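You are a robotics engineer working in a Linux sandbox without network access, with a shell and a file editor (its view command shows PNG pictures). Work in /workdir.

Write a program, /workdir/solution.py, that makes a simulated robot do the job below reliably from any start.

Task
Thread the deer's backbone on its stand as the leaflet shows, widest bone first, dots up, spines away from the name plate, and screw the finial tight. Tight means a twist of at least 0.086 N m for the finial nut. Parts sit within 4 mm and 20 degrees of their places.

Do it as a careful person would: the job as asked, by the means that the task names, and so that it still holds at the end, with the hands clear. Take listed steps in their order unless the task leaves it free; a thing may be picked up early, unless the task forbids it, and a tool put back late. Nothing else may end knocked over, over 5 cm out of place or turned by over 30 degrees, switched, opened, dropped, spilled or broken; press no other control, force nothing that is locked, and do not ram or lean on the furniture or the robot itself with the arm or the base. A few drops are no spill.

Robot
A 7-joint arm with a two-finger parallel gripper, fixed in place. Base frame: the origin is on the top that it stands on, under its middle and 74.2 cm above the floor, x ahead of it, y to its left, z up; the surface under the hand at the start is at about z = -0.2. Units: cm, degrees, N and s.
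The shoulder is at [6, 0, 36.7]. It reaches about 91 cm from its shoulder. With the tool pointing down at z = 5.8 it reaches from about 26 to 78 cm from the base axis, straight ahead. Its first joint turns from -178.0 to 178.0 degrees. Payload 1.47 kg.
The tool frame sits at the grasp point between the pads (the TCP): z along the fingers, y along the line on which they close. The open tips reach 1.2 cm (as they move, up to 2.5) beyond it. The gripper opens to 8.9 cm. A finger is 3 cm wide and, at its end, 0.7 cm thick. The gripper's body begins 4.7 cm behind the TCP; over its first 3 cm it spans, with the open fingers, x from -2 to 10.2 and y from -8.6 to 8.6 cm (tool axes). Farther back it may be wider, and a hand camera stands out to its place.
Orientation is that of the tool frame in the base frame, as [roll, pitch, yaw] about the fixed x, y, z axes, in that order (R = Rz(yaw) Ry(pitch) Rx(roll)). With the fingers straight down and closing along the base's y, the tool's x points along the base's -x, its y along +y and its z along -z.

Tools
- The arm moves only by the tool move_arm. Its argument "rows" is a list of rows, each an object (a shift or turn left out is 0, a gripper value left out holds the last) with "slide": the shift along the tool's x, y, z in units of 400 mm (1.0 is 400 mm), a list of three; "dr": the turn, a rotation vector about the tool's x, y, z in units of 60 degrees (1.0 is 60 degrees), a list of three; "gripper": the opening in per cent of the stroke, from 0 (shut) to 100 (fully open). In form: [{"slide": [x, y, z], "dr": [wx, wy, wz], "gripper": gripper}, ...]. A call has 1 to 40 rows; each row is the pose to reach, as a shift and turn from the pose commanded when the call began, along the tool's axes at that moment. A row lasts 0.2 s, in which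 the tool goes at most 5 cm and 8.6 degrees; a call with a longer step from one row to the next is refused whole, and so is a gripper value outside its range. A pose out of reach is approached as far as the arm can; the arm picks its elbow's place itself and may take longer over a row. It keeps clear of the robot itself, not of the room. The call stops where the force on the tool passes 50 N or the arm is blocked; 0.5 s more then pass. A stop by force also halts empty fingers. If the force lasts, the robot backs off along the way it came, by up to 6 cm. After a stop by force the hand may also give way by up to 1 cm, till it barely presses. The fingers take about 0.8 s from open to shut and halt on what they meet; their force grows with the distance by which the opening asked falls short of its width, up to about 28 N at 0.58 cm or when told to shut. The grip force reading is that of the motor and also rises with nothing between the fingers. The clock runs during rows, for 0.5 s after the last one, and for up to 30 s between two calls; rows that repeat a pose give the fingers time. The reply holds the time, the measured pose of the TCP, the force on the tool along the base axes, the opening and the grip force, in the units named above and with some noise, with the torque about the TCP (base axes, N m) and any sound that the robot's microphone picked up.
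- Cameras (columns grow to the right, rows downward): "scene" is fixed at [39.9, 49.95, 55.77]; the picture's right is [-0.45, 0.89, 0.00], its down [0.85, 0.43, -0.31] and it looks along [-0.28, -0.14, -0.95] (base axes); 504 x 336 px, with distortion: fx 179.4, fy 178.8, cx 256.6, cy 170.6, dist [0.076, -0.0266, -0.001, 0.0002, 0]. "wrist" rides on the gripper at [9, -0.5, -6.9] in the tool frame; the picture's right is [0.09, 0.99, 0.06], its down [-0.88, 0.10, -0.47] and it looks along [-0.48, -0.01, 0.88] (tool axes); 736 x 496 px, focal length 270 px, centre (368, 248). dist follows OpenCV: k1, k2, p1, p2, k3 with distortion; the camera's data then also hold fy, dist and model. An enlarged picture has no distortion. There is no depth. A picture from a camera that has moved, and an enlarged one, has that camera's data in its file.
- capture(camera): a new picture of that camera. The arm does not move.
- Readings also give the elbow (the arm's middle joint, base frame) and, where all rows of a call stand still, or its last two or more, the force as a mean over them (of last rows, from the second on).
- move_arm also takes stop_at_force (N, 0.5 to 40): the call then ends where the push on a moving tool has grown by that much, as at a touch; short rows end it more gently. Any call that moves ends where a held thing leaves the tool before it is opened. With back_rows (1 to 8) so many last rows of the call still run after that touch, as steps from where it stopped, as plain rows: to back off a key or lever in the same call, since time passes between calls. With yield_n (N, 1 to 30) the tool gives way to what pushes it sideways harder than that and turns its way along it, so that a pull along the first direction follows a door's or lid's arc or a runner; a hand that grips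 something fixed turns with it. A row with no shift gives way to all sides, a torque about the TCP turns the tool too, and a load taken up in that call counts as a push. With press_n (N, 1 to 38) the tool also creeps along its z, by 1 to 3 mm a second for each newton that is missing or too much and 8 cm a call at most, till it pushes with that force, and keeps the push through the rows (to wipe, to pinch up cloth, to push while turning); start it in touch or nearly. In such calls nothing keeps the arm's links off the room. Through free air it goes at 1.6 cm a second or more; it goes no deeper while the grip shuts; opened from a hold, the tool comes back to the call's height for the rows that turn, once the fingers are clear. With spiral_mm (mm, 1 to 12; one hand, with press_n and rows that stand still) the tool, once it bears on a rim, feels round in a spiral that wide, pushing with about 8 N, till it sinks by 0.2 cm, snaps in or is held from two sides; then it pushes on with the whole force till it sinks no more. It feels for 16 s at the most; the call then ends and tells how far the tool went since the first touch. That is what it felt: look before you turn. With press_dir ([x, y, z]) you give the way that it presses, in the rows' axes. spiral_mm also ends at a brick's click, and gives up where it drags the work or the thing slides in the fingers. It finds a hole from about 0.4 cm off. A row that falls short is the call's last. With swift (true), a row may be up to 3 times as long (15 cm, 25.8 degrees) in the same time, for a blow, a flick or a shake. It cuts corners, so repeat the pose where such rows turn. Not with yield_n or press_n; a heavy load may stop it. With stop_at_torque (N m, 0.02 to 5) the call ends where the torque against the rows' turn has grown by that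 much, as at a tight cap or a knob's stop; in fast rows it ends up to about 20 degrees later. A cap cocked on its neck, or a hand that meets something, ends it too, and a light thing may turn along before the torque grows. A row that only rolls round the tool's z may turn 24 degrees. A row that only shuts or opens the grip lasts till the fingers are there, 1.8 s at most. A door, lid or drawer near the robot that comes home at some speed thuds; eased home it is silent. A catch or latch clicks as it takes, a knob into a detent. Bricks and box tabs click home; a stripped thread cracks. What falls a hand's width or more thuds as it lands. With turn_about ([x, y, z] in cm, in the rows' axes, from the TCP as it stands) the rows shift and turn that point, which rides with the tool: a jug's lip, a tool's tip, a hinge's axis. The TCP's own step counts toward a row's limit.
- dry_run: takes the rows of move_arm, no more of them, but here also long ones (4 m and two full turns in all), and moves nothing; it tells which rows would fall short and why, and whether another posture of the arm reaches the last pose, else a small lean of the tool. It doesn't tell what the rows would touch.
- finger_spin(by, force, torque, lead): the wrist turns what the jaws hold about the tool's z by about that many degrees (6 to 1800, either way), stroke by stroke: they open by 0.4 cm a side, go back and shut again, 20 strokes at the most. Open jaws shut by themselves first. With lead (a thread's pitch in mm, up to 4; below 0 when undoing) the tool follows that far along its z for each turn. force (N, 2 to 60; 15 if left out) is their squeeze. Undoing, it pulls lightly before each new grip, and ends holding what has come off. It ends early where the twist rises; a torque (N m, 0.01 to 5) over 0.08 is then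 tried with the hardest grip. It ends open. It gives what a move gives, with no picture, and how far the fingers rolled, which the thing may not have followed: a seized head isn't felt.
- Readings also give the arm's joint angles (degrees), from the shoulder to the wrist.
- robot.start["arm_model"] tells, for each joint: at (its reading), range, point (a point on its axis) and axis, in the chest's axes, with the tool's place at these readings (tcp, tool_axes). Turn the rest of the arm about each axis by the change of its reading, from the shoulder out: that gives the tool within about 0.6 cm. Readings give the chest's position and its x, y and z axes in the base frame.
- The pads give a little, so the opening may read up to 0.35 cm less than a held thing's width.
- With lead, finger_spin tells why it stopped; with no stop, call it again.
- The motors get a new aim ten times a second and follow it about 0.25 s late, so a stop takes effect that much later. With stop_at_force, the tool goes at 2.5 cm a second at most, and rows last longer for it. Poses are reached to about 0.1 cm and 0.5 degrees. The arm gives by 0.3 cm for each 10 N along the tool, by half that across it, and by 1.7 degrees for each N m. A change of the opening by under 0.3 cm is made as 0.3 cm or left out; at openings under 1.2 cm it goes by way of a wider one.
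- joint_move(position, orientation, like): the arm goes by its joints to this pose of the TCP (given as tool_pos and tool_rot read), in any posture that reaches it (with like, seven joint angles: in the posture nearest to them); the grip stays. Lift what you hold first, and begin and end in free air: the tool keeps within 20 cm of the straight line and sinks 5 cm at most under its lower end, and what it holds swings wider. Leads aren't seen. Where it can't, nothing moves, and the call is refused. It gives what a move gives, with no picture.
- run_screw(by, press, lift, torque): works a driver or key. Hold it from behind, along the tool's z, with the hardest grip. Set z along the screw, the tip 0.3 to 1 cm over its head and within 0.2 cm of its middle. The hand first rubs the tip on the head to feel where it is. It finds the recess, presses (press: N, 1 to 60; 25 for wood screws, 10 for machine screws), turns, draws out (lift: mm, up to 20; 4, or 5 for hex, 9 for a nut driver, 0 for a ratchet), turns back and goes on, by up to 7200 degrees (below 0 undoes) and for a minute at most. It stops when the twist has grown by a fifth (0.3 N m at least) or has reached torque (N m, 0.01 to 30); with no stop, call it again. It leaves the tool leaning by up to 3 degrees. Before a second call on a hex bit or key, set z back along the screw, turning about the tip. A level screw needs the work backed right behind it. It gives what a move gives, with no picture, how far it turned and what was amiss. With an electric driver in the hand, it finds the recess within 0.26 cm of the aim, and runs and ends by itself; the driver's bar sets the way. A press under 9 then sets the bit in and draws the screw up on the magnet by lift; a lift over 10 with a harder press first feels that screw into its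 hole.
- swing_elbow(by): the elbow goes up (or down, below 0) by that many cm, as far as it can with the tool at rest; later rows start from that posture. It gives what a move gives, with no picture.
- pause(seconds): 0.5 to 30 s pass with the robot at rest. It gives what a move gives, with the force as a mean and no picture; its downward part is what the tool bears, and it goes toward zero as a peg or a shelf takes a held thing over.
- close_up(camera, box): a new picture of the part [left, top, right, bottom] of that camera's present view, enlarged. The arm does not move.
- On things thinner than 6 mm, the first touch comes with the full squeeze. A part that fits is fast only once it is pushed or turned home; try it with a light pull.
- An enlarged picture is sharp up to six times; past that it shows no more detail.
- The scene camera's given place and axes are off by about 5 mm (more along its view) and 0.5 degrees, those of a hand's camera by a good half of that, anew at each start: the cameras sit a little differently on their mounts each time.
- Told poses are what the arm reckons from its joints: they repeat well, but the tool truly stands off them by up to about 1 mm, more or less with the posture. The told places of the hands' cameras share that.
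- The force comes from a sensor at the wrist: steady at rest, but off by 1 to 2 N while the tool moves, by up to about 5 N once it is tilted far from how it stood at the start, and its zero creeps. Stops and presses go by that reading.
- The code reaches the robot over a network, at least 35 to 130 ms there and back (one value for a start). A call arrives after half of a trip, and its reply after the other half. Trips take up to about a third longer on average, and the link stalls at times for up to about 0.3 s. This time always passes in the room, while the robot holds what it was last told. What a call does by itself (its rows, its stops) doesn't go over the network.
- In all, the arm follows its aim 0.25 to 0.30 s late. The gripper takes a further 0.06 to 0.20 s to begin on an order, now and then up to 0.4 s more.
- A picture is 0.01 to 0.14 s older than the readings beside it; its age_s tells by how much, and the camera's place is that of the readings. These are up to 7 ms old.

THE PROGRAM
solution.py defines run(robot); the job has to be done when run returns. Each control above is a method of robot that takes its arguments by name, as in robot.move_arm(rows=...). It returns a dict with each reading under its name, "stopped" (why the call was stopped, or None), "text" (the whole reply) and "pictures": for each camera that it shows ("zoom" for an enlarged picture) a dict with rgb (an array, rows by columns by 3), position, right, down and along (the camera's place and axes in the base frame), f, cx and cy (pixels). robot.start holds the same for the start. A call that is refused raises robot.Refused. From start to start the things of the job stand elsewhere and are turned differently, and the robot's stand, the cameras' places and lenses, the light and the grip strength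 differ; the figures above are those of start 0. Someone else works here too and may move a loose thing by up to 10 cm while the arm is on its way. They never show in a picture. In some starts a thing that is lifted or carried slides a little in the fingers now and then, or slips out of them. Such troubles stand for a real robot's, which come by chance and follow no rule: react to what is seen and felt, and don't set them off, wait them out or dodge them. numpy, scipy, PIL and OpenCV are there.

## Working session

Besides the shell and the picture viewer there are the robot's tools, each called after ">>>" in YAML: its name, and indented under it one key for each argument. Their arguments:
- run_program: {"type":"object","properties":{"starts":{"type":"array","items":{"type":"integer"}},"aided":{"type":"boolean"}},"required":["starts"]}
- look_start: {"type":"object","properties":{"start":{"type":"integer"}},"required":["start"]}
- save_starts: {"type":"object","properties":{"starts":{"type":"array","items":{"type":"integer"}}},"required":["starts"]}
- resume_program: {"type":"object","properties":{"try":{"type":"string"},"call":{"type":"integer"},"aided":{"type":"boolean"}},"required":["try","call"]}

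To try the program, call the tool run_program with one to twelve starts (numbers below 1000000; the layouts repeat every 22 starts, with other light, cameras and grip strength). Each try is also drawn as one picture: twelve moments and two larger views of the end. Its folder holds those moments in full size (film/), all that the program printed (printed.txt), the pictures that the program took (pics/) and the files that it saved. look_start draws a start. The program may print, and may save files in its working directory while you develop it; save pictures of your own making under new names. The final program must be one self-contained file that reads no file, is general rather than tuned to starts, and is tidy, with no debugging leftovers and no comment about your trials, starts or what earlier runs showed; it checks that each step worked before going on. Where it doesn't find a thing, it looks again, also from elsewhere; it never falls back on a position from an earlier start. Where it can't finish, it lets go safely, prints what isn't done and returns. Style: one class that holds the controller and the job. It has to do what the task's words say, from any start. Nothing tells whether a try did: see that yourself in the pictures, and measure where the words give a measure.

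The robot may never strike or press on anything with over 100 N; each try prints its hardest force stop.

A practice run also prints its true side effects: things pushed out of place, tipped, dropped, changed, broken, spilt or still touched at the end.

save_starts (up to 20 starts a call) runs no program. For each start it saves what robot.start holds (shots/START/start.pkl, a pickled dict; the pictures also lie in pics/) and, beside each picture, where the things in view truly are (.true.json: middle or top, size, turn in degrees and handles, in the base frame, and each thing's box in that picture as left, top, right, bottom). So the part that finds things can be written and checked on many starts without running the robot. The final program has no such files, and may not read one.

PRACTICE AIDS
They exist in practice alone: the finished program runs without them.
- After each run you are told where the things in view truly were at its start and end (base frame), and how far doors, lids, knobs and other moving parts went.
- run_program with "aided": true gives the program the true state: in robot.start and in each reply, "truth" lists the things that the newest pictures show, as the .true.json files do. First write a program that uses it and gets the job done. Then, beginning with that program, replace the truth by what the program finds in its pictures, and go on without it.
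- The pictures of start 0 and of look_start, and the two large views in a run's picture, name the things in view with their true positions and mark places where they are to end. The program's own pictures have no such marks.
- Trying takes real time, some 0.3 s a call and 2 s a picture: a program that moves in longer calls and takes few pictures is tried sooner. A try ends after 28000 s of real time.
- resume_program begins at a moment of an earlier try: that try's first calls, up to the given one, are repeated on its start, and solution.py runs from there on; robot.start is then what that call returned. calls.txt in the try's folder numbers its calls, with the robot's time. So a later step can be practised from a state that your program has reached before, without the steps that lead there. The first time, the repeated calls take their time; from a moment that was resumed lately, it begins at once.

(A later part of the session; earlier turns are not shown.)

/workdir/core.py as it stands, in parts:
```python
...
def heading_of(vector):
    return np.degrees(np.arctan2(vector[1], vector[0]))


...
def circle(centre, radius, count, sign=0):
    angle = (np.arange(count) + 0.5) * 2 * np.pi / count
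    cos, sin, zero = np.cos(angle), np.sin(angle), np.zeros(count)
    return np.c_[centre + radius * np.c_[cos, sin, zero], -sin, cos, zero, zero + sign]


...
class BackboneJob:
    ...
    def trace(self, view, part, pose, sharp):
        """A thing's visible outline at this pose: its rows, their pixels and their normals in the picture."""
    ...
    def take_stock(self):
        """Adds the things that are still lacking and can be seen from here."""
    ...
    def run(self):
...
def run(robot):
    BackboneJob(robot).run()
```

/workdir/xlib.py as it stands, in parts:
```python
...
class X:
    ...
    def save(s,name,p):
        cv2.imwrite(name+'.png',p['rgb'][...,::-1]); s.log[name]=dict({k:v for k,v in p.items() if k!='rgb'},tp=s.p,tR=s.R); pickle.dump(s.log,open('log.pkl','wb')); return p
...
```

>>> run_program:
  starts: [177,178,179,180,181,182,183,184,185,186,187,188]

```text
start 177: the program ran to its end; ended at 808 s after 504 calls; force stops 0; side effects: none; picture: runs/043_start177/film.png
truly, at the start (base frame, cm): red-dotted vertebra middle [51.3, -34.2, 0.1], turned 99.0 degrees; felt disc middle [56.2, -17.1, 1.1], turned -34.0 degrees; orange-dotted vertebra middle [56.0, -9.0, 0.1], turned 153.0 degrees; felt disc middle [60.4, -19.9, 1.1], turned -34.0 degrees; yellow-dotted vertebra middle [21.2, 20.0, 0.1], turned -60.0 degrees; felt disc middle [64.5, -22.8, 1.1], turned -34.0 degrees; green-dotted vertebra middle [36.2, -3.8, 0.1], turned 31.0 degrees; felt disc middle [68.7, -25.6, 1.1], turned -34.0 degrees; blue-dotted vertebra middle [18.0, -7.8, 0.1], turned 85.0 degrees; felt disc middle [72.8, -28.4, 1.1], turned -34.0 degrees; purple-dotted vertebra middle [38.5, -23.7, 0.1], turned 118.0 degrees; finial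 nut middle [70.1, -41.9, 0.3], turned 134.0 degrees; backbone stand middle [45.4, -13.0, 7.9], turned -45.0 degrees; backbone leaflet middle [64.2, 10.6, 12.2], turned -53.0 degrees; disc board middle [64.5, -22.8, 0.4], turned -34.0 degrees
truly, at the end (base frame, cm): red-dotted vertebra middle [46.4, -12.0, 3.0], turned -44.0 degrees; orange-dotted vertebra middle [46.3, -12.1, 5.3], turned -45.0 degrees; yellow-dotted vertebra middle [46.3, -12.1, 7.6], turned -45.0 degrees; green-dotted vertebra middle [46.2, -12.1, 9.9], turned -44.0 degrees; blue-dotted vertebra middle [46.2, -12.2, 12.3], turned -45.0 degrees; felt disc middle [45.4, -13.1, 13.4], turned -115.0 degrees; purple-dotted vertebra middle [46.2, -12.2, 14.6], turned -45.0 degrees; finial nut middle [45.4, -13.0, 16.5], turned 32.0 degrees; backbone stand middle [45.4, -13.0, 7.9], turned -45.0 degrees; backbone leaflet middle [64.2, 10.6, 12.2], turned -53.0 degrees; disc board middle [64.5, -22.8, 0.4], turned -34.0 degrees
The backbone is threaded and the finial is tight.

start 178: the program ran to its end; ended at 71 s after 87 calls; force stops 0; side effects: none; picture: runs/043_start178/film.png
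truly, at the start (base frame, cm): red-dotted vertebra middle [70.0, -20.0, 0.9], turned -75.0 degrees; felt disc middle [35.3, -42.7, 1.9], turned 171.0 degrees; orange-dotted vertebra middle [33.5, -25.1, 0.9], turned 58.0 degrees; felt disc middle [30.2, -41.9, 1.9], turned 171.0 degrees; yellow-dotted vertebra middle [83.7, -3.1, 0.9], turned -173.0 degrees; felt disc middle [25.1, -41.1, 1.9], turned 171.0 degrees; green-dotted vertebra middle [51.7, -11.9, 0.9], turned -90.0 degrees; felt disc middle [20.0, -40.2, 1.9], turned 171.0 degrees; blue-dotted vertebra middle [85.6, -20.8, 0.9], turned -165.0 degrees; felt disc middle [14.9, -39.4, 1.9], turned 171.0 degrees; purple-dotted vertebra middle [32.3, -11.2, 0.9], turned -109.0 degrees; finial nut middle [17.3, -24.1, 1.0], turned 97.0 degrees; backbone stand middle [51.1, -24.3, 8.9], turned -144.0 degrees
truly, at the end (base frame, cm): red-dotted vertebra middle [70.0, -20.0, 0.9], turned -75.0 degrees; felt disc middle [35.3, -42.7, 1.9], turned 171.0 degrees; orange-dotted vertebra middle [33.5, -25.1, 0.9], turned 58.0 degrees; felt disc middle [30.2, -41.9, 1.9], turned 171.0 degrees; yellow-dotted vertebra middle [83.7, -3.1, 0.9], turned -173.0 degrees; felt disc middle [25.1, -41.1, 1.9], turned 171.0 degrees; green-dotted vertebra middle [51.7, -11.9, 0.9], turned -90.0 degrees; felt disc middle [20.0, -40.2, 1.9], turned 171.0 degrees; blue-dotted vertebra middle [85.6, -20.8, 0.9], turned -165.0 degrees; felt disc middle [14.9, -39.4, 1.9], turned 171.0 degrees; purple-dotted vertebra middle [32.3, -11.2, 0.9], turned -109.0 degrees; finial nut middle [17.3, -24.1, 1.0], turned 97.0 degrees; backbone leaflet middle [65.9, -52.7, 14.2], turned -172.0 degrees; backbone stand middle [48.1, -24.8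, 8.9], turned -123.0 degrees; disc board middle [25.1, -41.1, 1.2], turned 171.0 degrees
Stopped at bone 1: the name plate was not found. Not put on: bone 1, a felt disc, bone 2, a felt disc, bone 3, a felt disc, bone 4, a felt disc, bone 5, a felt disc, bone 6, the finial.

start 179: the program ran to its end; ended at 745 s after 451 calls; force stops 0; side effects: none; picture: runs/043_start179/film.png
truly, at the start (base frame, cm): red-dotted vertebra middle [29.5, -53.9, 0.5], turned 26.0 degrees; felt disc middle [39.8, -38.6, 1.4], turned -55.0 degrees; orange-dotted vertebra middle [19.6, -4.0, 0.5], turned 51.0 degrees; felt disc middle [42.8, -42.8, 1.4], turned -55.0 degrees; yellow-dotted vertebra middle [17.0, -24.2, 0.5], turned -164.0 degrees; felt disc middle [45.7, -47.0, 1.4], turned -55.0 degrees; green-dotted vertebra middle [38.9, -62.4, 0.5], turned 69.0 degrees; felt disc middle [48.7, -51.1, 1.4], turned -55.0 degrees; blue-dotted vertebra middle [34.3, -31.8, 0.5], turned 96.0 degrees; felt disc middle [51.6, -55.3, 1.4], turned -55.0 degrees; purple-dotted vertebra middle [3.8, -32.4, 0.5], turned -165.0 degrees; finial nut middle [37.1, -46.6, 0.6], turned -123.0 degrees; backbone stand middle [26.3, -37.7, 8.3], turned -52.0 degrees
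truly, at the end (base frame, cm): red-dotted vertebra middle [27.3, -36.9, 3.4], turned -51.0 degrees; orange-dotted vertebra middle [27.3, -36.9, 5.7], turned -52.0 degrees; yellow-dotted vertebra middle [27.3, -37.0, 8.1], turned -54.0 degrees; green-dotted vertebra middle [27.3, -37.0, 10.4], turned -54.0 degrees; blue-dotted vertebra middle [27.2, -37.1, 12.8], turned -54.0 degrees; felt disc middle [26.3, -37.8, 14.0], turned -122.0 degrees; purple-dotted vertebra middle [27.2, -37.1, 15.1], turned -54.0 degrees; finial nut middle [26.3, -37.7, 17.1], turned -75.0 degrees; backbone stand middle [26.3, -37.7, 8.3], turned -52.0 degrees; backbone leaflet middle [49.2, -20.4, 13.2], turned -55.0 degrees; disc board middle [45.7, -47.0, 0.8], turned -55.0 degrees
The backbone is threaded and the finial is tight.

start 180: the program ran to its end; ended at 798 s after 486 calls; force stops 0; side effects: none; picture: runs/043_start180/film.png
truly, at the start (base frame, cm): red-dotted vertebra middle [42.2, 13.8, 0.6], turned 178.0 degrees; felt disc middle [60.7, 1.0, 1.6], turned -44.0 degrees; orange-dotted vertebra middle [33.4, 25.9, 0.6], turned -22.0 degrees; felt disc middle [64.3, -2.5, 1.6], turned -44.0 degrees; yellow-dotted vertebra middle [66.1, -25.6, 0.6], turned 7.0 degrees; felt disc middle [68.0, -6.0, 1.6], turned -44.0 degrees; green-dotted vertebra middle [42.3, -20.3, 0.6], turned -67.0 degrees; felt disc middle [71.7, -9.5, 1.6], turned -44.0 degrees; blue-dotted vertebra middle [16.9, 13.0, 0.6], turned 129.0 degrees; felt disc middle [75.3, -13.0, 1.6], turned -44.0 degrees; purple-dotted vertebra middle [33.9, 37.6, 0.6], turned 61.0 degrees; finial nut middle [32.7, -5.1, 0.8], turned -91.0 degrees; backbone stand middle [47.7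, -4.5, 8.5], turned -75.0 degrees; backbone leaflet middle [62.5, 23.1, 12.2], turned -41.0 degrees; disc board middle [68.0, -6.0, 1.0], turned -44.0 degrees
truly, at the end (base frame, cm): red-dotted vertebra middle [49.1, -4.1, 3.5], turned -75.0 degrees; orange-dotted vertebra middle [49.1, -4.1, 5.9], turned -76.0 degrees; yellow-dotted vertebra middle [49.0, -4.1, 8.2], turned -75.0 degrees; felt disc middle [47.8, -4.5, 9.4], turned -123.0 degrees; green-dotted vertebra middle [48.9, -4.1, 10.5], turned -75.0 degrees; blue-dotted vertebra middle [48.9, -4.1, 12.9], turned -75.0 degrees; felt disc middle [47.7, -4.6, 14.0], turned -61.0 degrees; purple-dotted vertebra middle [48.8, -4.1, 15.2], turned -75.0 degrees; finial nut middle [47.7, -4.5, 17.2], turned 23.0 degrees; backbone stand middle [47.7, -4.5, 8.5], turned -75.0 degrees; disc board middle [68.0, -6.0, 1.0], turned -44.0 degrees; backbone leaflet middle [62.5, 23.1, 12.2], turned -41.0 degrees
The backbone is threaded and the finial is tight.

start 181: the program ran to its end; ended at 792 s after 448 calls; force stops 0; side effects: none; picture: runs/043_start181/film.png
truly, at the start (base frame, cm): red-dotted vertebra middle [55.6, 6.3, 0.3], turned 73.0 degrees; felt disc middle [64.5, -5.1, 1.2], turned -50.0 degrees; orange-dotted vertebra middle [64.5, -24.3, 0.3], turned 142.0 degrees; felt disc middle [67.7, -8.9, 1.2], turned -50.0 degrees; yellow-dotted vertebra middle [41.4, -13.5, 0.3], turned -9.0 degrees; felt disc middle [71.0, -12.8, 1.2], turned -50.0 degrees; green-dotted vertebra middle [40.0, 16.0, 0.3], turned 54.0 degrees; felt disc middle [74.2, -16.6, 1.2], turned -50.0 degrees; blue-dotted vertebra middle [24.9, 1.6, 0.3], turned 107.0 degrees; felt disc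 middle [77.4, -20.4, 1.2], turned -50.0 degrees; purple-dotted vertebra middle [24.4, 30.9, 0.3], turned 58.0 degrees; finial nut middle [82.1, -26.7, 0.4], turned 26.0 degrees; backbone stand middle [46.1, 0.1, 8.0], turned -39.0 degrees; disc board middle [71.0, -12.8, 0.6], turned -50.0 degrees; backbone leaflet middle [71.7, 16.1, 11.7], turned -33.0 degrees
truly, at the end (base frame, cm): red-dotted vertebra middle [46.9, 1.2, 3.2], turned -40.0 degrees; orange-dotted vertebra middle [46.9, 1.2, 5.5], turned -39.0 degrees; yellow-dotted vertebra middle [46.9, 1.2, 7.8], turned -39.0 degrees; green-dotted vertebra middle [46.9, 1.1, 10.1], turned -39.0 degrees; blue-dotted vertebra middle [46.8, 1.1, 12.4], turned -39.0 degrees; purple-dotted vertebra middle [46.8, 1.0, 14.7], turned -39.0 degrees; finial nut middle [46.1, 0.2, 16.7], turned 178.0 degrees; backbone stand middle [46.1, 0.2, 8.0], turned -39.0 degrees; backbone leaflet middle [71.7, 16.1, 11.7], turned -33.0 degrees; disc board middle [71.0, -12.8, 0.6], turned -50.0 degrees
The backbone is threaded and the finial is tight.

start 182: the program ran to its end; ended at 785 s after 453 calls; force stops 0; side effects: none; picture: runs/043_start182/film.png
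truly, at the start (base frame, cm): red-dotted vertebra middle [20.7, 65.9, 0.8], turned -76.0 degrees; felt disc middle [40.4, 30.7, 1.7], turned -91.0 degrees; orange-dotted vertebra middle [31.9, 70.1, 0.8], turned -98.0 degrees; felt disc middle [40.3, 25.9, 1.7], turned -91.0 degrees; yellow-dotted vertebra middle [32.5, 59.6, 0.8], turned 50.0 degrees; felt disc middle [40.2, 21.1, 1.7], turned -91.0 degrees; green-dotted vertebra middle [26.6, 8.1, 0.8], turned 24.0 degrees; felt disc middle [40.2, 16.3, 1.7], turned -91.0 degrees; blue-dotted vertebra middle [26.3, 21.3, 0.8], turned -22.0 degrees; felt disc middle [40.1, 11.5, 1.7], turned -91.0 degrees; purple-dotted vertebra middle [15.1, 32.0, 0.8], turned 82.0 degrees; finial nut middle [19.1, 11.3, 0.9], turned 71.0 degrees; backbone leaflet middle [55.3, 41.0, 13.3], turned -90.0 degrees; backbone stand middle [28.8, 44.6, 8.2], turned -77.0 degrees; disc board middle [40.2, 21.1, 1.1], turned -91.0 degrees
truly, at the end (base frame, cm): red-dotted vertebra middle [30.1, 44.9, 3.5], turned -77.0 degrees; orange-dotted vertebra middle [30.1, 44.9, 5.8], turned -77.0 degrees; yellow-dotted vertebra middle [30.1, 44.9, 8.0], turned -77.0 degrees; green-dotted vertebra middle [30.0, 44.9, 10.2], turned -77.0 degrees; felt disc middle [28.8, 44.6, 11.3], turned -7.0 degrees; blue-dotted vertebra middle [29.9, 44.9, 12.4], turned -78.0 degrees; felt disc middle [28.8, 44.6, 13.5], turned -54.0 degrees; purple-dotted vertebra middle [29.8, 44.8, 14.6], turned -76.0 degrees; finial nut middle [28.8, 44.6, 16.5], turned 36.0 degrees; backbone leaflet middle [55.3, 41.0, 13.3], turned -90.0 degrees; backbone stand middle [28.8, 44.6, 8.2], turned -77.0 degrees; disc board middle [40.2, 21.1, 1.1], turned -91.0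 degrees
The backbone is threaded and the finial is tight.

start 183: the program ran to its end; ended at 818 s after 513 calls; force stops 0; side effects: none; picture: runs/043_start183/film.png
truly, at the start (base frame, cm): red-dotted vertebra middle [19.9, -20.8, 0.4], turned 174.0 degrees; felt disc middle [51.7, -1.4, 1.3], turned -57.0 degrees; orange-dotted vertebra middle [42.5, 8.1, 0.4], turned -33.0 degrees; felt disc middle [54.3, -5.5, 1.3], turned -57.0 degrees; yellow-dotted vertebra middle [54.8, -29.8, 0.4], turned -75.0 degrees; felt disc middle [57.0, -9.5, 1.3], turned -57.0 degrees; green-dotted vertebra middle [33.3, 12.5, 0.4], turned 151.0 degrees; felt disc middle [59.7, -13.6, 1.3], turned -57.0 degrees; blue-dotted vertebra middle [19.4, 29.8, 0.4], turned -118.0 degrees; felt disc middle [62.4, -17.7, 1.3], turned -57.0 degrees; purple-dotted vertebra middle [23.7, 14.7, 0.4], turned 22.0 degrees; finial nut middle [68.9, -9.5, 0.6], turned -90.0 degrees; backbone leaflet middle [54.9, 17.9, 13.8], turned -46.0 degrees; backbone stand middle [34.1, -3.4, 7.9], turned -32.0 degrees
truly, at the end (base frame, cm): red-dotted vertebra middle [34.9, -2.2, 3.2], turned -31.0 degrees; orange-dotted vertebra middle [34.8, -2.3, 5.5], turned -33.0 degrees; yellow-dotted vertebra middle [34.8, -2.3, 7.7], turned -32.0 degrees; green-dotted vertebra middle [34.8, -2.4, 9.9], turned -32.0 degrees; felt disc middle [34.0, -3.4, 11.0], turned -128.0 degrees; blue-dotted vertebra middle [34.8, -2.4, 12.2], turned -33.0 degrees; felt disc middle [34.1, -3.4, 13.3], turned -98.0 degrees; purple-dotted vertebra middle [34.7, -2.5, 14.4], turned -33.0 degrees; finial nut middle [34.1, -3.4, 16.3], turned 131.0 degrees; backbone stand middle [34.1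, -3.4, 7.9], turned -32.0 degrees; backbone leaflet middle [54.9, 17.9, 13.8], turned -46.0 degrees; disc board middle [57.0, -9.5, 0.7], turned -57.0 degrees
The backbone is threaded and the finial is tight.

start 184: the program ran to its end; ended at 712 s after 435 calls; force stops 0; side effects: none; picture: runs/043_start184/film.png
truly, at the start (base frame, cm): red-dotted vertebra middle [34.7, -13.1, 0.0], turned -8.0 degrees; felt disc middle [65.9, -10.1, 1.0], turned -30.0 degrees; orange-dotted vertebra middle [32.7, 12.0, 0.0], turned 0.0 degrees; felt disc middle [70.3, -12.7, 1.0], turned -30.0 degrees; yellow-dotted vertebra middle [62.4, -21.3, 0.0], turned -31.0 degrees; felt disc middle [74.7, -15.2, 1.0], turned -30.0 degrees; green-dotted vertebra middle [46.9, 12.7, 0.0], turned -84.0 degrees; felt disc middle [79.1, -17.7, 1.0], turned -30.0 degrees; blue-dotted vertebra middle [59.9, 0.9, 0.0], turned 108.0 degrees; felt disc middle [83.5, -20.2, 1.0], turned -30.0 degrees; purple-dotted vertebra middle [52.8, -27.0, 0.0], turned 71.0 degrees; finial nut middle [56.3, -15.6, 0.2], turned 96.0 degrees; backbone stand middle [49.3, -6.9, 7.9], turned 7.0 degrees; disc board middle [74.7, -15.2, 0.4], turned -30.0 degrees; backbone leaflet middle [71.9, 14.3, 12.7], turned -40.0 degrees
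truly, at the end (base frame, cm): red-dotted vertebra middle [49.1, -5.5, 3.0], turned 7.0 degrees; orange-dotted vertebra middle [49.0, -5.5, 5.3], turned 7.0 degrees; yellow-dotted vertebra middle [49.1, -5.6, 7.6], turned 7.0 degrees; green-dotted vertebra middle [49.1, -5.6, 10.0], turned 7.0 degrees; felt disc middle [49.3, -6.9, 11.1], turned -106.0 degrees; blue-dotted vertebra middle [49.1, -5.7, 12.3], turned 7.0 degrees; purple-dotted vertebra middle [49.1, -5.8, 14.6], turned 7.0 degrees; finial nut middle [49.3, -6.9, 16.6], turned -150.0 degrees; backbone stand middle [49.3, -6.9, 7.9], turned 7.0 degrees; backbone leaflet middle [71.9, 14.3, 12.7], turned -40.0 degrees; disc board middle [74.7, -15.2, 0.4], turned -30.0 degrees
The backbone is threaded and the finial is tight.

start 185: the program ran to its end; ended at 846 s after 530 calls; force stops 0; side effects: none; picture: runs/043_start185/film.png
truly, at the start (base frame, cm): red-dotted vertebra middle [36.2, 61.6, 0.4], turned 77.0 degrees; felt disc middle [41.8, 33.3, 1.3], turned -87.0 degrees; orange-dotted vertebra middle [29.3, 26.4, 0.4], turned -40.0 degrees; felt disc middle [42.1, 28.4, 1.3], turned -87.0 degrees; yellow-dotted vertebra middle [47.5, 57.7, 0.4], turned 90.0 degrees; felt disc middle [42.4, 23.6, 1.3], turned -87.0 degrees; green-dotted vertebra middle [20.2, 35.5, 0.4], turned 90.0 degrees; felt disc middle [42.6, 18.7, 1.3], turned -87.0 degrees; blue-dotted vertebra middle [41.8, 72.2, 0.4], turned 59.0 degrees; felt disc middle [42.9, 13.8, 1.3], turned -87.0 degrees; purple-dotted vertebra middle [31.1, 6.2, 0.4], turned 117.0 degrees; finial nut middle [48.4, 44.0, 0.5], turned -73.0 degrees; backbone stand middle [33.1, 45.2, 8.0], turned -93.0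 degrees
truly, at the end (base frame, cm): red-dotted vertebra middle [34.4, 45.0, 3.2], turned -93.0 degrees; orange-dotted vertebra middle [34.4, 45.1, 5.5], turned -93.0 degrees; yellow-dotted vertebra middle [34.3, 45.1, 7.7], turned -93.0 degrees; green-dotted vertebra middle [34.2, 45.1, 10.0], turned -93.0 degrees; blue-dotted vertebra middle [34.2, 45.1, 12.2], turned -93.0 degrees; felt disc middle [32.9, 45.2, 13.3], turned 2.0 degrees; purple-dotted vertebra middle [34.1, 45.1, 14.5], turned -93.0 degrees; finial nut middle [33.1, 45.1, 16.4], turned -41.0 degrees; backbone stand middle [33.1, 45.1, 8.0], turned -93.0 degrees; backbone leaflet middle [61.7, 43.9, 12.9], turned -98.0 degrees; disc board middle [42.4, 23.6, 0.7], turned -87.0 degrees
The backbone is threaded and the finial is tight.

start 186: the program ran to its end; ended at 696 s after 436 calls; force stops 0; side effects: none; picture: runs/043_start186/film.png
truly, at the start (base frame, cm): red-dotted vertebra middle [40.6, 10.9, 0.8], turned -149.0 degrees; felt disc middle [65.4, -11.8, 1.8], turned -58.0 degrees; orange-dotted vertebra middle [37.6, -30.2, 0.8], turned 102.0 degrees; felt disc middle [68.1, -16.2, 1.8], turned -58.0 degrees; yellow-dotted vertebra middle [25.9, 21.7, 0.8], turned -31.0 degrees; felt disc middle [70.8, -20.5, 1.8], turned -58.0 degrees; green-dotted vertebra middle [31.9, -4.8, 0.8], turned -156.0 degrees; felt disc middle [73.5, -24.9, 1.8], turned -58.0 degrees; blue-dotted vertebra middle [18.6, 6.9, 0.8], turned -170.0 degrees; felt disc middle [76.2, -29.2, 1.8], turned -58.0 degrees; purple-dotted vertebra middle [56.2, -37.0, 0.8], turned 72.0 degrees; finial nut middle [52.1, 7.1, 1.0], turned -61.0 degrees
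truly, at the end (base frame, cm): red-dotted vertebra middle [49.8, -1.4, 3.7], turned -37.0 degrees; orange-dotted vertebra middle [49.7, -1.5, 6.1], turned -37.0 degrees; yellow-dotted vertebra middle [49.7, -1.5, 8.5], turned -37.0 degrees; green-dotted vertebra middle [49.6, -1.5, 10.8], turned -37.0 degrees; blue-dotted vertebra middle [49.6, -1.6, 13.2], turned -37.0 degrees; purple-dotted vertebra middle [49.6, -1.7, 15.5], turned -37.0 degrees; finial nut middle [48.9, -2.5, 17.5], turned 149.0 degrees; backbone leaflet middle [71.4, 14.0, 13.6], turned -42.0 degrees; backbone stand middle [48.9, -2.5, 8.7], turned -37.0 degrees; disc board middle [70.8, -20.5, 1.1], turned -58.0 degrees
The backbone is threaded and the finial is tight.

start 187: the program ran to its end; ended at 868 s after 610 calls; force stops 0; side effects: none; picture: runs/043_start187/film.png
truly, at the start (base frame, cm): red-dotted vertebra middle [24.7, 6.7, 0.7], turned 132.0 degrees; felt disc middle [52.7, -12.2, 1.7], turned -41.0 degrees; orange-dotted vertebra middle [35.2, -29.6, 0.7], turned 118.0 degrees; felt disc middle [56.5, -15.6, 1.7], turned -41.0 degrees; yellow-dotted vertebra middle [60.7, -51.3, 0.7], turned 66.0 degrees; felt disc middle [60.3, -19.0, 1.7], turned -41.0 degrees; green-dotted vertebra middle [39.6, -39.0, 0.7], turned -33.0 degrees; felt disc middle [64.2, -22.3, 1.7], turned -41.0 degrees; blue-dotted vertebra middle [44.9, -2.4, 0.7], turned 31.0 degrees; felt disc middle [68.0, -25.7, 1.7], turned -41.0 degrees; purple-dotted vertebra middle [21.4, -14.3, 0.7], turned -29.0 degrees; finial nut middle [75.1, -28.0, 0.8], turned -32.0 degrees
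truly, at the end (base frame, cm): red-dotted vertebra middle [42.5, -14.4, 3.6], turned -41.0 degrees; orange-dotted vertebra middle [42.5, -14.4, 6.0], turned -43.0 degrees; yellow-dotted vertebra middle [42.4, -14.5, 8.4], turned -43.0 degrees; green-dotted vertebra middle [42.4, -14.5, 10.7], turned -43.0 degrees; felt disc middle [41.6, -15.5, 11.9], turned -111.0 degrees; blue-dotted vertebra middle [42.4, -14.6, 13.1], turned -43.0 degrees; purple-dotted vertebra middle [42.3, -14.6, 15.4], turned -43.0 degrees; finial nut middle [41.6, -15.5, 17.4], turned 147.0 degrees; backbone stand middle [41.6, -15.5, 8.6], turned -43.0 degrees; backbone leaflet middle [60.1, 6.9, 13.0], turned -48.0 degrees; disc board middle [60.3, -19.0, 1.0], turned -41.0 degrees
The backbone is threaded and the finial is tight.

start 188: the program ran to its end; ended at 830 s after 509 calls; force stops 0; side effects: none; picture: runs/043_start188/film.png
truly, at the start (base frame, cm): red-dotted vertebra middle [-0.6, -35.0, 0.6], turned 177.0 degrees; felt disc middle [34.7, -34.9, 1.5], turned -98.0 degrees; orange-dotted vertebra middle [17.5, -42.2, 0.6], turned 174.0 degrees; felt disc middle [34.0, -39.6, 1.5], turned -98.0 degrees; yellow-dotted vertebra middle [18.6, 8.5, 0.6], turned -77.0 degrees; felt disc middle [33.3, -44.4, 1.5], turned -98.0 degrees; green-dotted vertebra middle [28.1, 3.6, 0.6], turned -91.0 degrees; felt disc middle [32.6, -49.2, 1.5], turned -98.0 degrees; blue-dotted vertebra middle [-0.7, -64.4, 0.6], turned 142.0 degrees; felt disc middle [31.9, -53.9, 1.5], turned -98.0 degrees; purple-dotted vertebra middle [18.7, -9.3, 0.6], turned -119.0 degrees; finial nut middle [-2.5, -49.9, 0.7], turned 80.0 degrees; backbone leaflet middle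 [49.0, -17.7, 12.1], turned -82.0 degrees; backbone stand middle [18.9, -24.2, 8.0], turned -93.0 degrees; disc board middle [33.3, -44.4, 0.9], turned -98.0 degrees
truly, at the end (base frame, cm): red-dotted vertebra middle [20.3, -24.3, 3.3], turned -93.0 degrees; orange-dotted vertebra middle [20.2, -24.2, 5.6], turned -93.0 degrees; yellow-dotted vertebra middle [20.1, -24.3, 7.8], turned -93.0 degrees; felt disc middle [18.8, -24.2, 8.9], turned -165.0 degrees; green-dotted vertebra middle [20.0, -24.2, 10.0], turned -93.0 degrees; blue-dotted vertebra middle [20.0, -24.2, 12.2], turned -93.0 degrees; purple-dotted vertebra middle [19.9, -24.2, 14.4], turned -93.0 degrees; finial nut middle [18.9, -24.2, 16.3], turned -8.0 degrees; backbone stand middle [18.9, -24.2, 8.0], turned -93.0 degrees; backbone leaflet middle [49.0, -17.7, 12.1], turned -82.0 degrees; disc board middle [33.3, -44.4, 0.9], turned -98.0 degrees
The backbone is threaded and the finial is tight.
```

```bash
cd /workdir; cmp core.py solution.py && echo same; cut -c1-170 runs/043_start178/calls.txt | tail -42; ls runs/043_start178/pics | grep png | tr '\n' ' '
```

```text
same
46 16.5 s close_up
47 16.6 s close_up
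48 19.3 s joint_move
49 19.3 s capture
50 20.4 s close_up
51 20.6 s close_up
52 20.7 s close_up
53 20.8 s close_up
54 20.9 s close_up
55 23.6 s joint_move
56 24.6 s pause
57 24.6 s close_up
58 28.3 s joint_move
59 29.3 s pause
60 29.3 s close_up
61 31.4 s joint_move
62 34.8 s joint_move
63 35.9 s pause
64 35.9 s close_up
65 37.4 s joint_move
66 38.4 s pause
67 38.5 s close_up
68 41.4 s joint_move
69 42.4 s pause
70 42.5 s close_up
71 44.8 s joint_move
72 45.9 s pause
73 45.9 s close_up
74 53.3 s joint_move
75 53.4 s close_up
76 53.5 s close_up
77 60.5 s joint_move
78 60.5 s close_up
79 60.6 s close_up
80 66.5 s joint_move
81 66.6 s close_up
82 66.7 s close_up
83 68.7 s joint_move
84 68.8 s close_up
85 68.9 s close_up
86 70.0 s move_arm
87 71.0 s move_arm
000_scene.png 000_wrist.png 001_wrist.png 003_wrist.png 004_zoom.png 005_zoom.png 006_zoom.png 007_zoom.png 008_zoom.png 009_zoom.png 010_zoom.png 011_zoom.png 012_zoom.png 013_zoom.png 014_zoom.png 015_zoom.png 016_zoom.png 018_zoom.png 019_zoom.png 020_zoom.png 022_wrist.png 023_zoom.png 025_zoom.png 026_zoom.png 027_zoom.png 028_zoom.png 029_zoom.png 030_zoom.png 031_zoom.png 032_zoom.png 033_zoom.png 034_zoom.png 035_zoom.png 037_wrist.png 038_zoom.png 039_zoom.png 040_zoom.png 042_zoom.png 043_zoom.png 044_zoom.png 045_zoom.png 046_zoom.png 047_zoom.png 048_zoom.png 049_zoom.png 050_zoom.png 052_wrist.png 053_zoom.png 055_zoom.png 056_zoom.png 057_zoom.png 058_zoom.png 061_zoom.png 065_zoom.png 070_zoom.png 073_zoom.png 077_zoom.png 080_zoom.png 083_zoom.png 084_zoom.png 087_zoom.png 088_zoom.png 091_zoom.png 092_zoom.png 094_zoom.png 095_zoom.png 
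```

View /workdir/runs/043_start178/film.png

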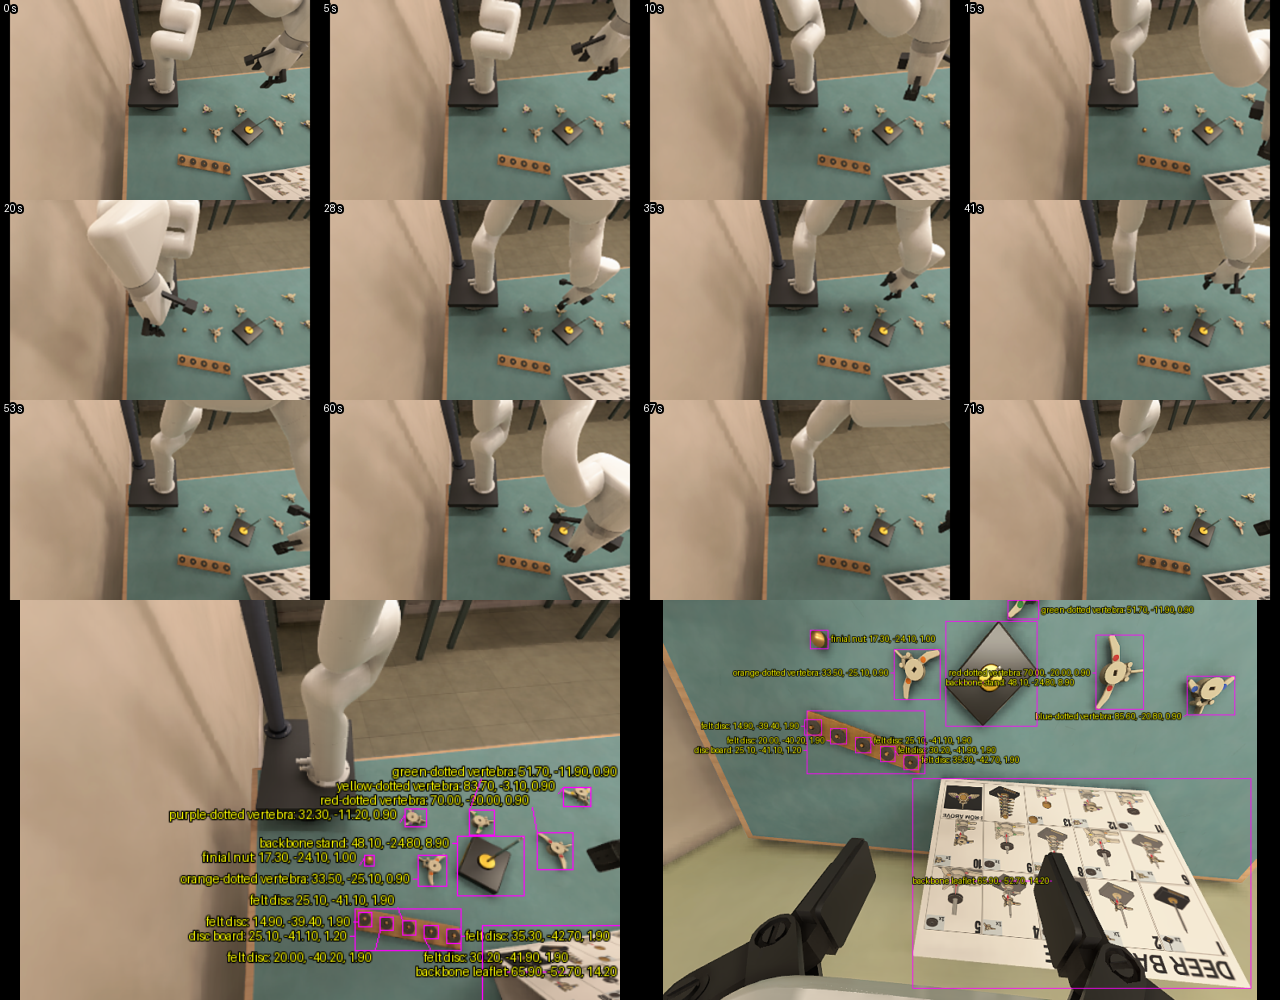

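```bash
cd /workdir; python - <<'E'
from PIL import Image, ImageDraw
import glob
fs=[f for f in sorted(glob.glob('runs/043_start178/pics/*.png')) if f.split('/')[-1][:3] in '003 009 010 011 012 013 014 015 022 028 029 030 031 032 037 083 087 091 094 095'.split()]
W=Image.new('RGB',(5*300,4*202))
for i,f in enumerate(fs):
    a=Image.open(f).convert('RGB').resize((300,202)); ImageDraw.Draw(a).text((3,3),f.split('/')[-1],fill='yellow'); W.paste(a,(i%5*300,i//5*202))
W.save('v/a.png')
E
cat dev.py | sed -n 1,200p | cut -c1-220; cat build.sh
```

```text
# ================= development wrapper =================
import time, pickle, traceback, os
np.set_printoptions(precision=2, suppress=True, linewidth=200)
def P(T): return f"{T[:3,3]} yaw {heading_of(T[:2,0]):.1f} tilt {tilt_of(T):.1f}"
class Spy:
    def __init__(s, r): s.r=r; s.start=r.start; s.Refused=r.Refused; s.n=0; s.pic=0; s.truth=r.start.get('truth'); s.clock=0; s.f=open('trace.txt','w')
    def log(s,*a): print(*a,file=s.f); s.f.flush()
    def __getattr__(s, name):
        def call(**kw):
            try: r=getattr(s.r,name)(**kw)
            except s.Refused as e: s.log('   REFUSED',name,{k:v for k,v in kw.items() if k!='rows'},e); raise
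            s.n+=1; s.truth=r.get('truth',s.truth); s.clock=r.get('clock',s.clock)
            if r.get('pictures'): s.pic+=1
            if name not in('capture','close_up'):
                known=('clock','tool_pos','tool_rot','contact_force','torque','grip_width','grip_force','joint angles','elbow','joints allow','chest')
                extra=[l for l in r['text'].split('\n') if not l.startswith(known)]
                s.log(f"   #{s.n} t{r.get('clock')} {name}",len(kw.get('rows',[])) or '',{k:v for k,v in kw.items() if k not in('rows','position','orientation','like')} or '',r.get('tool_pos'),'F',r.get('contact_force'),
            return r
        return call
class Dev(BackboneJob):
    k=0
    def log(s,*a): s.robot.log(*a)
    def view_of(s,p):
        v=super().view_of(p); v.n=s.robot.n; v.pic=s.robot.pic
        with open('views.pkl','ab') as f: pickle.dump(dict(n=v.n,pic=v.pic,tool=v.tool,f=v.f,centre=v.centre,opening=v.opening,mount=s.mount,told=s.told_mount,scale=s.scale,table=s.table,stand=s.stand and (s.stand.pose,s
        return v
    def refine(s,view,part,pose,free,*a,**k):
        out,q=super().refine(view,part,pose,free,*a,**k); views=[view]
        s.log(f'  refine {part.kind} pic{[v.pic for v in views]} q{q:.2f}',P(out),'d',(out-pose)[:3,3])
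        if DRAW:
          for v in views:
            im=np.clip(v.image[...,::-1]*1.2,0,255).astype(np.uint8).copy()
            for p in s.trace(v,part,out,False)[1]: cv2.circle(im,tuple(int(a) for a in np.round(p*8)),10,(255,0,255),-1,cv2.LINE_AA,3)
            cv2.putText(im,f'q{q:.2f}',(600,30),0,1,(0,255,255),2); cv2.imwrite(f'o{v.pic:03d}_{part.kind}.jpg',im)
        return out,q
    def match(s,view,guesses,anchor,*a):
        r=super().match(view,guesses,anchor,*a); s.log(f'  match {r[1].kind} pic{view.pic} score {r[0]:.2f}',r[2][:3,3]); return r
    def spot(s):
        r=super().spot(); s.log('spot pic',s.lens.pic,[(k,p[:2].round().tolist()) for k,p in r],'leaflet',s.leaflet is not None and P(s.leaflet))
        cv2.imwrite('map.png',np.uint8(np.dstack([s.paper,s.mat,s.paper&~s.mat]))[::-1]*255); return r
    def adjust(s,x):
        r=super().adjust(x); e=inv(s.told_mount)@s.mount; s.log('adjust',r,len(x),'mount',e[:3,3],turn_of(e),'scale %.4f table %.3f'%(s.scale,s.table))
        for p in s.loose+[s.stand]: s.log('    ',p.kind,p.rank,P(p.pose))
        return r
    def measure_held(s,*a):
        r=super().measure_held(*a); s.log('held',r,s.held and (s.held.in_hand[:3,3].round(3).tolist(),'axis',np.degrees(s.held.in_hand[:2,2]))); return r
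def wrap(name):
    def f(s,*a,**k):
        d=lambda x:(f'{x.kind}{getattr(x,"rank","")} '+(P(x.pose) if hasattr(x,'pose') else '') if isinstance(x,Record) and hasattr(x,'kind') else f'[{len(x)}]' if isinstance(x,list) else P(x) if isinstance(x,np.ndarray)
        if name not in QUIET: s.log('>',name,*map(d,a))
        t=time.time(); r=getattr(BackboneJob,name)(s,*a,**k); s.log('<',name,d(r),'(%.1fs)'%(time.time()-t)); return r
    setattr(Dev,name,f)
QUIET='inspect reachable lowest_height sees_name_plate is_seated locate_rod'.split()
for n in QUIET+'survey calibrate find_front pick fetch thread add screw_finial set_down lift lead_bone lead_disc shake_down check_stand line_up start_finial tighten review spin'.split():
    if hasattr(BackboneJob,n): wrap(n)
DRAW=True
RESUME=None
def stepwrap(name):
    inner=getattr(Dev,name)
    def f(s,*a):
        s.k+=1
        if RESUME and s.k<RESUME[1]: return
        if RESUME and s.k==RESUME[1]: s.__dict__.update(pickle.load(open(f'/workdir/runs/{RESUME[0]}/state{s.k}.pkl','rb')))
        if RESUME and s.k==RESUME[1]: s.wanted=([each for rank in range(BONES) for each in (("disc", 0), ("bone", rank))][1:] + [("nut", 0)])[s.k-2:]
        st={k:v for k,v in s.__dict__.items() if k!='robot'}
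        if s.k>1:
            for p in s.loose+[s.stand]+s.dismissed: p.view=None
            st['lens']=Record(**{**s.lens.__dict__,'image':np.zeros(s.lens.image.shape[:2]+(0,))})
            pickle.dump(st,open(f'state{s.k}.pkl','wb')); s.log(f'=== STEP {s.k} after call {s.robot.n}')
        try: return inner(s,*a)
        except Exception: print(traceback.format_exc()[-500:]); raise
    setattr(Dev,name,f)
for n in 'prepare add screw_finial'.split(): stepwrap(n)
SKIP=False
DROPS=None   # function(rng) -> {step: [hooks]}
def _grip(s,o): s.last_grip=o; return BackboneJob.grip(s,o)
Dev.grip=_grip
PLAN={}
def drop(s,why):
    s.log('!!! DROP',why,s.held.kind,P(s.tool@s.held.in_hand)); g=s.last_grip; s.grip(s.opening+0.9); s.grip(g)
    v=s.close_view(np.r_[(s.tool@s.held.in_hand)[:2,3],0],14); cv2.imwrite(f'drop{s.k}_{why}.jpg',np.uint8(s.wide_view().image[...,::-1]))
def dropwrap(name,hook):
    inner=getattr(Dev,name)
    def f(s,*a):
        todo=PLAN.get(s.k)
        if todo and s.held:
            if todo[0]==hook: drop(s,todo.pop(0))
            elif hook=='low' and todo[0]=='mid':
                goal=s.tool.copy(); goal[:3,3]=(goal[:3,3]*.7+s.rod_view_pose(0)[:3,3]*.3); goal[2,3]=15; s.travel(goal); drop(s,todo.pop(0))
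            elif hook=='tip' and name=='line_up': pass
        r=inner(s,*a)
        if todo and s.held and name=='line_up' and todo[0]=='tip' and r: drop(s,todo.pop(0))
        return r
    setattr(Dev,name,f)
dropwrap('check_stand','low'); dropwrap('locate_rod','stand'); dropwrap('line_up','none')
DRILL=None
LIE=[]
def _dots(s,*a):
    r=BackboneJob.shows_dots(s,*a); return r if r is None or not LIE else not r
Dev.shows_dots=_dots
_sd=Dev.set_down
def _set(s,roll):
    if roll==0: LIE.clear()
    return _sd(s,roll)
Dev.set_down=_set
def drill(s,rng):
    s.prepare(); s.k+=1
    for kind,rank,n in DRILL(rng):
        try:
            if n<0:
                n=0; p=s.find(kind,rank); p.pose=p.pose@s.flip(p); p.roll=180; LIE.append(1)
            for i in range(n+1):
                s.log(f'=== STEP {s.k} after call {s.robot.n}'); c=s.robot.n
                s.fetch(kind,rank,1); ok=s.measure_held(); print(s.k,kind,rank,'fetched',ok,'calls',s.robot.n-c); s.k+=1
                if i==n: s.set_down(0); break
                room=cv2.distanceTransform(np.uint8(s.bare), cv2.DIST_L2, 5)*CELL
                for place in peaks(np.float32(20+np.minimum(room,18)-abs(norm(GROUND-SHOULDER,axis=2)-48)/4),0,6,6):
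                    if s.travel(hand_frame((*place,rng.uniform(10,18)),heading_of(place-SHOULDER)+rng.choice([-90,90])+rng.uniform(-20,20),rng.uniform(40,85) if kind=='bone' else rng.uniform(0,60))): break
                s.log('!!! DROP'); s.grip(5); s.let_go(); s.travel(hand_frame(s.tool[:3,3]+(0,0,3),heading_of(s.tool[:2,3]-SHOULDER)))
        except RuntimeError as e: print(s.k,kind,rank,'FAILED',e); s.k+=1; s.retire()
def run(robot):
    if SKIP: Dev.tighten=lambda s:(_ for _ in ()).throw(RuntimeError('SKIPPED the spinning'))
    t=time.time(); spy=Spy(robot)
    if DROPS: PLAN.update(DROPS(np.random.default_rng(int(robot.start['pictures']['wrist']['rgb'].sum()) if 'wrist' in robot.start.get('pictures',{}) else 0))); print(PLAN)
    try: drill(Dev(spy),np.random.default_rng(int(abs(robot.start['tool_pos'][0])*100))) if DRILL else Dev(spy).run()
    except Exception: print(traceback.format_exc()[-900:])
    print('real %.0f s'%(time.time()-t))
#!/bin/bash
# build.sh [run step]
cd /workdir; cat core.py dev.py > solution.py
[ -n "$1" ] && echo "RESUME=('$1',$2)" >> solution.py && grep "=== STEP $2 " runs/$1/trace.txt
python3 -c "import solution"
python /workdir/lint.py
```

View /workdir/v/a.png

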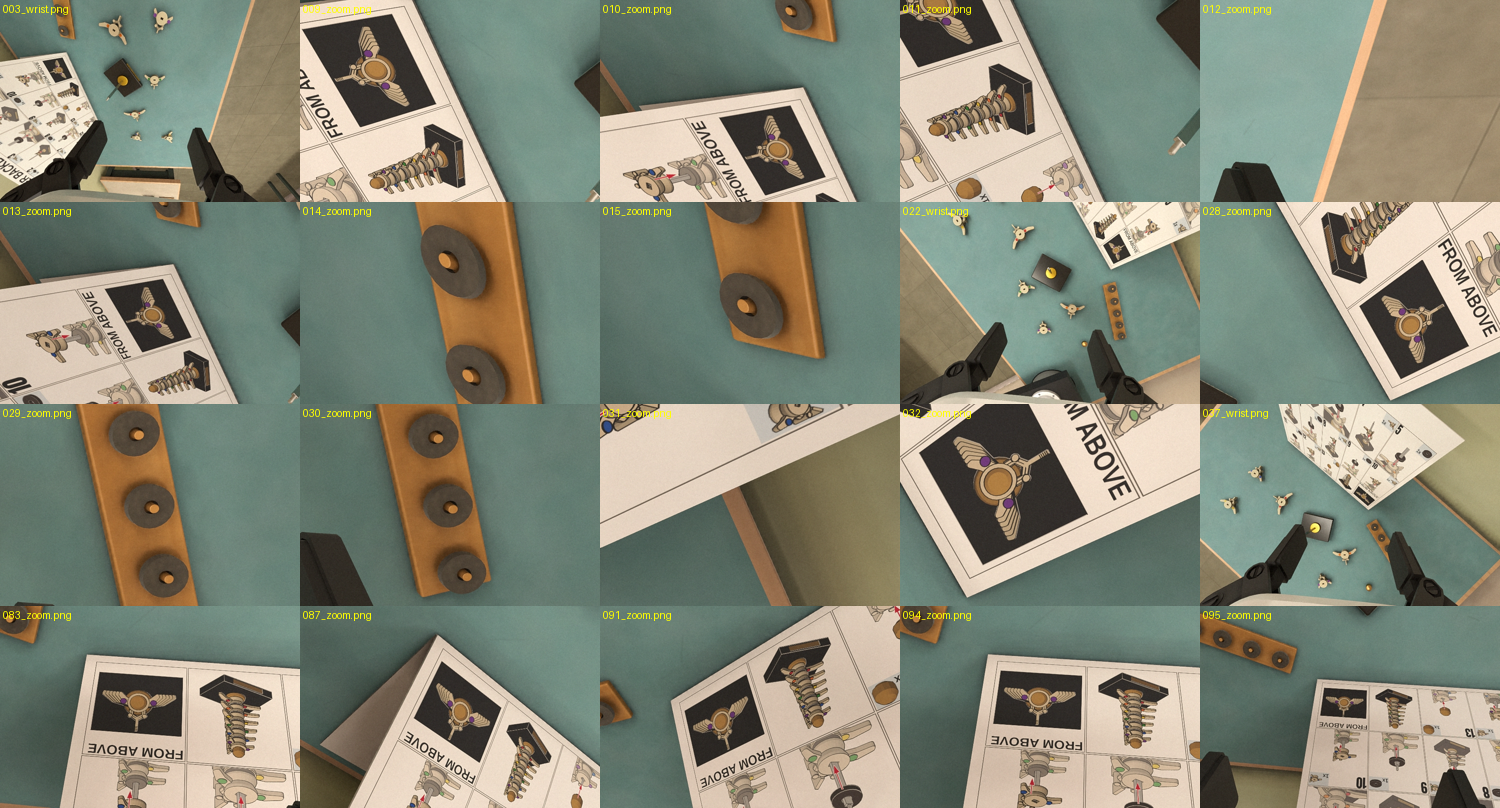

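```bash
cd /workdir; cat runs/043_start178/pics/013_zoom.json; echo; cat > replay.py <<'E'
from offline import *
import glob, json
from PIL import Image
def load(f):
    d=json.load(open(f[:-4]+'.json')); d['rgb']=np.array(Image.open(f).convert('RGB')); d['name']=f.split('/')[-1]; return d
class Replay(Fake):
    def __init__(s,run):
        k=int(run.split('start')[1]); super().__init__(k%22)
        s.files=[f for f in sorted(glob.glob(f'runs/{run}/pics/*.png')) if '000_' not in f]; s.i=0
    def nxt(s): s.i+=1; s.last=load(s.files[s.i-1]); return s.last
    def capture(s,camera):
        while 'wrist' not in s.files[s.i]: s.i+=1
        return {'pictures':{'wrist':s.nxt()}}
    def close_up(s,camera,box): return {'pictures':{'zoom':s.nxt()}}
class J(BackboneJob):
    def wide_view(s):
        v=super().wide_view(); s.tool=v.tool; return v
if __name__=='__main__':
    class K(J):
        def spot(s):
            r=super().spot(); print(s.robot.last['name'],[(k,p[:2].round().tolist()) for k,p in r if k=='stand'],s.leaflet is not None and s.leaflet[:2,3]); return r
        def refine(s,view,part,pose,*a):
            out,q=super().refine(view,part,pose,*a); print(' ',s.robot.last['name'],part.kind,round(q,2),out[:3,3],round(heading_of(out[:2,0])),'scale',round(s.scale,3))
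            if part.kind=='stand':
                im=np.uint8(view.image[...,::-1]).copy()
                for p in s.trace(view,part,out,False)[1]: cv2.circle(im,tuple(int(a) for a in p),2,(255,0,255),-1)
                cv2.imwrite('v/a.png',im)
            return out,q
    j=K(Replay('043_start178')); j.take_stock(); j.spot(); j.spot(); j.spot()
E
python replay.py; grep -h "refine stand" runs/04[12]_*/trace.txt | awk '{print $4}' | sort | uniq -c | awk '{printf "%s:%s ",$2,$1}'; echo; for d in runs/03[2468]_* runs/04[12]_*; do grep -m1 -B1 "< inspect stand" $d/trace.txt | head -1 | awk '{printf "%s ",$4}'; done
```

```text
{"position": [35.9, -11.51, 41.62], "right": [-0.0366, 0.997, -0.0689], "down": [0.8533, 0.067, 0.517], "along": [0.5201, -0.0399, -0.8532], "f": 746.9, "cx": 1017.8, "cy": 496.0, "age_s": 0.115}
003_wrist.png [('stand', [47.0, -50.0]), ('stand', [52.0, -25.0])] [ 62. -43.]
  004_zoom.png bone 0.94 [ 31.2 -10.9  -0.3] -109 scale 1.0
  005_zoom.png bone 0.94 [ 50.6 -12.   -0.5] -90 scale 1.005
  006_zoom.png bone 0.91 [ 69.  -20.5  -0.5] -75 scale 1.004
  007_zoom.png bone 0.91 [ 34.6 -26.1  -0.5] 58 scale 1.005
  013_zoom.png stand 0.64 [ 49.6 -50.6  -0.7] 8 scale 1.005
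  014_zoom.png disc 0.88 [ 30.2 -42.3   1.3] 0 scale 1.005
  015_zoom.png disc 0.93 [ 35.3 -43.2   1.3] 0 scale 1.005
  016_zoom.png disc 0.44 [ 47.9 -49.9   1.8] 0 scale 1.005
  018_zoom.png disc 0.38 [ 46.1 -50.8   1.1] 0 scale 1.005
022_wrist.png [('stand', [2.0, -29.0]), ('stand', [10.0, -29.0])] [ 62. -43.]
037_wrist.png [('stand', [20.0, -44.0]), ('stand', [8.0, -40.0])] [ 64. -43.]
052_wrist.png [('stand', [6.0, -74.0]), ('stand', [34.0, 17.0])] [ 64. -43.]
q0.36:1 q0.38:1 q0.40:1 q0.41:2 q0.42:1 q0.44:1 q0.49:1 q0.51:4 q0.53:1 q0.54:1 q0.55:2 q0.56:1 q0.58:1 q0.59:2 q0.60:2 q0.61:2 q0.62:2 q0.63:2 q0.64:4 q0.65:2 q0.66:3 q0.67:7 q0.68:6 q0.69:4 q0.70:12 q0.71:9 q0.72:4 q0.73:6 q0.74:5 q0.75:11 q0.76:8 q0.77:10 q0.78:9 q0.79:7 q0.80:9 q0.81:10 q0.82:10 q0.83:19 q0.84:15 q0.85:14 q0.86:15 q0.87:14 q0.88:19 q0.89:13 q0.90:13 q0.91:10 q0.92:9 q0.93:12 q0.94:12 q0.95:6 q0.96:6 q0.97:10 q0.98:12 q0.99:9 q1.00:2 
q0.99 q0.81 q0.99 q0.97 q0.81 q0.86 q0.87 q0.91 q0.98 q0.92 q0.75 q0.98 q0.90 q0.99 q0.99 q0.84 q0.80 q0.80 q0.89 q0.99 q0.98 q0.99 q0.93 q0.87 q0.80 q0.86 q0.82 q0.92 q0.91 q0.83 q0.98 q0.75 q0.77 q0.99 q0.99 q0.85 q0.99 q0.86 q0.99 q0.94 q0.93 q0.84 q0.92 q0.80 q0.97 q0.98 q0.84 q0.84 q0.86 q0.81 q0.83 q0.88 q0.85 q0.88 q0.71 q0.85 q0.73 q0.95 q0.80 
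```

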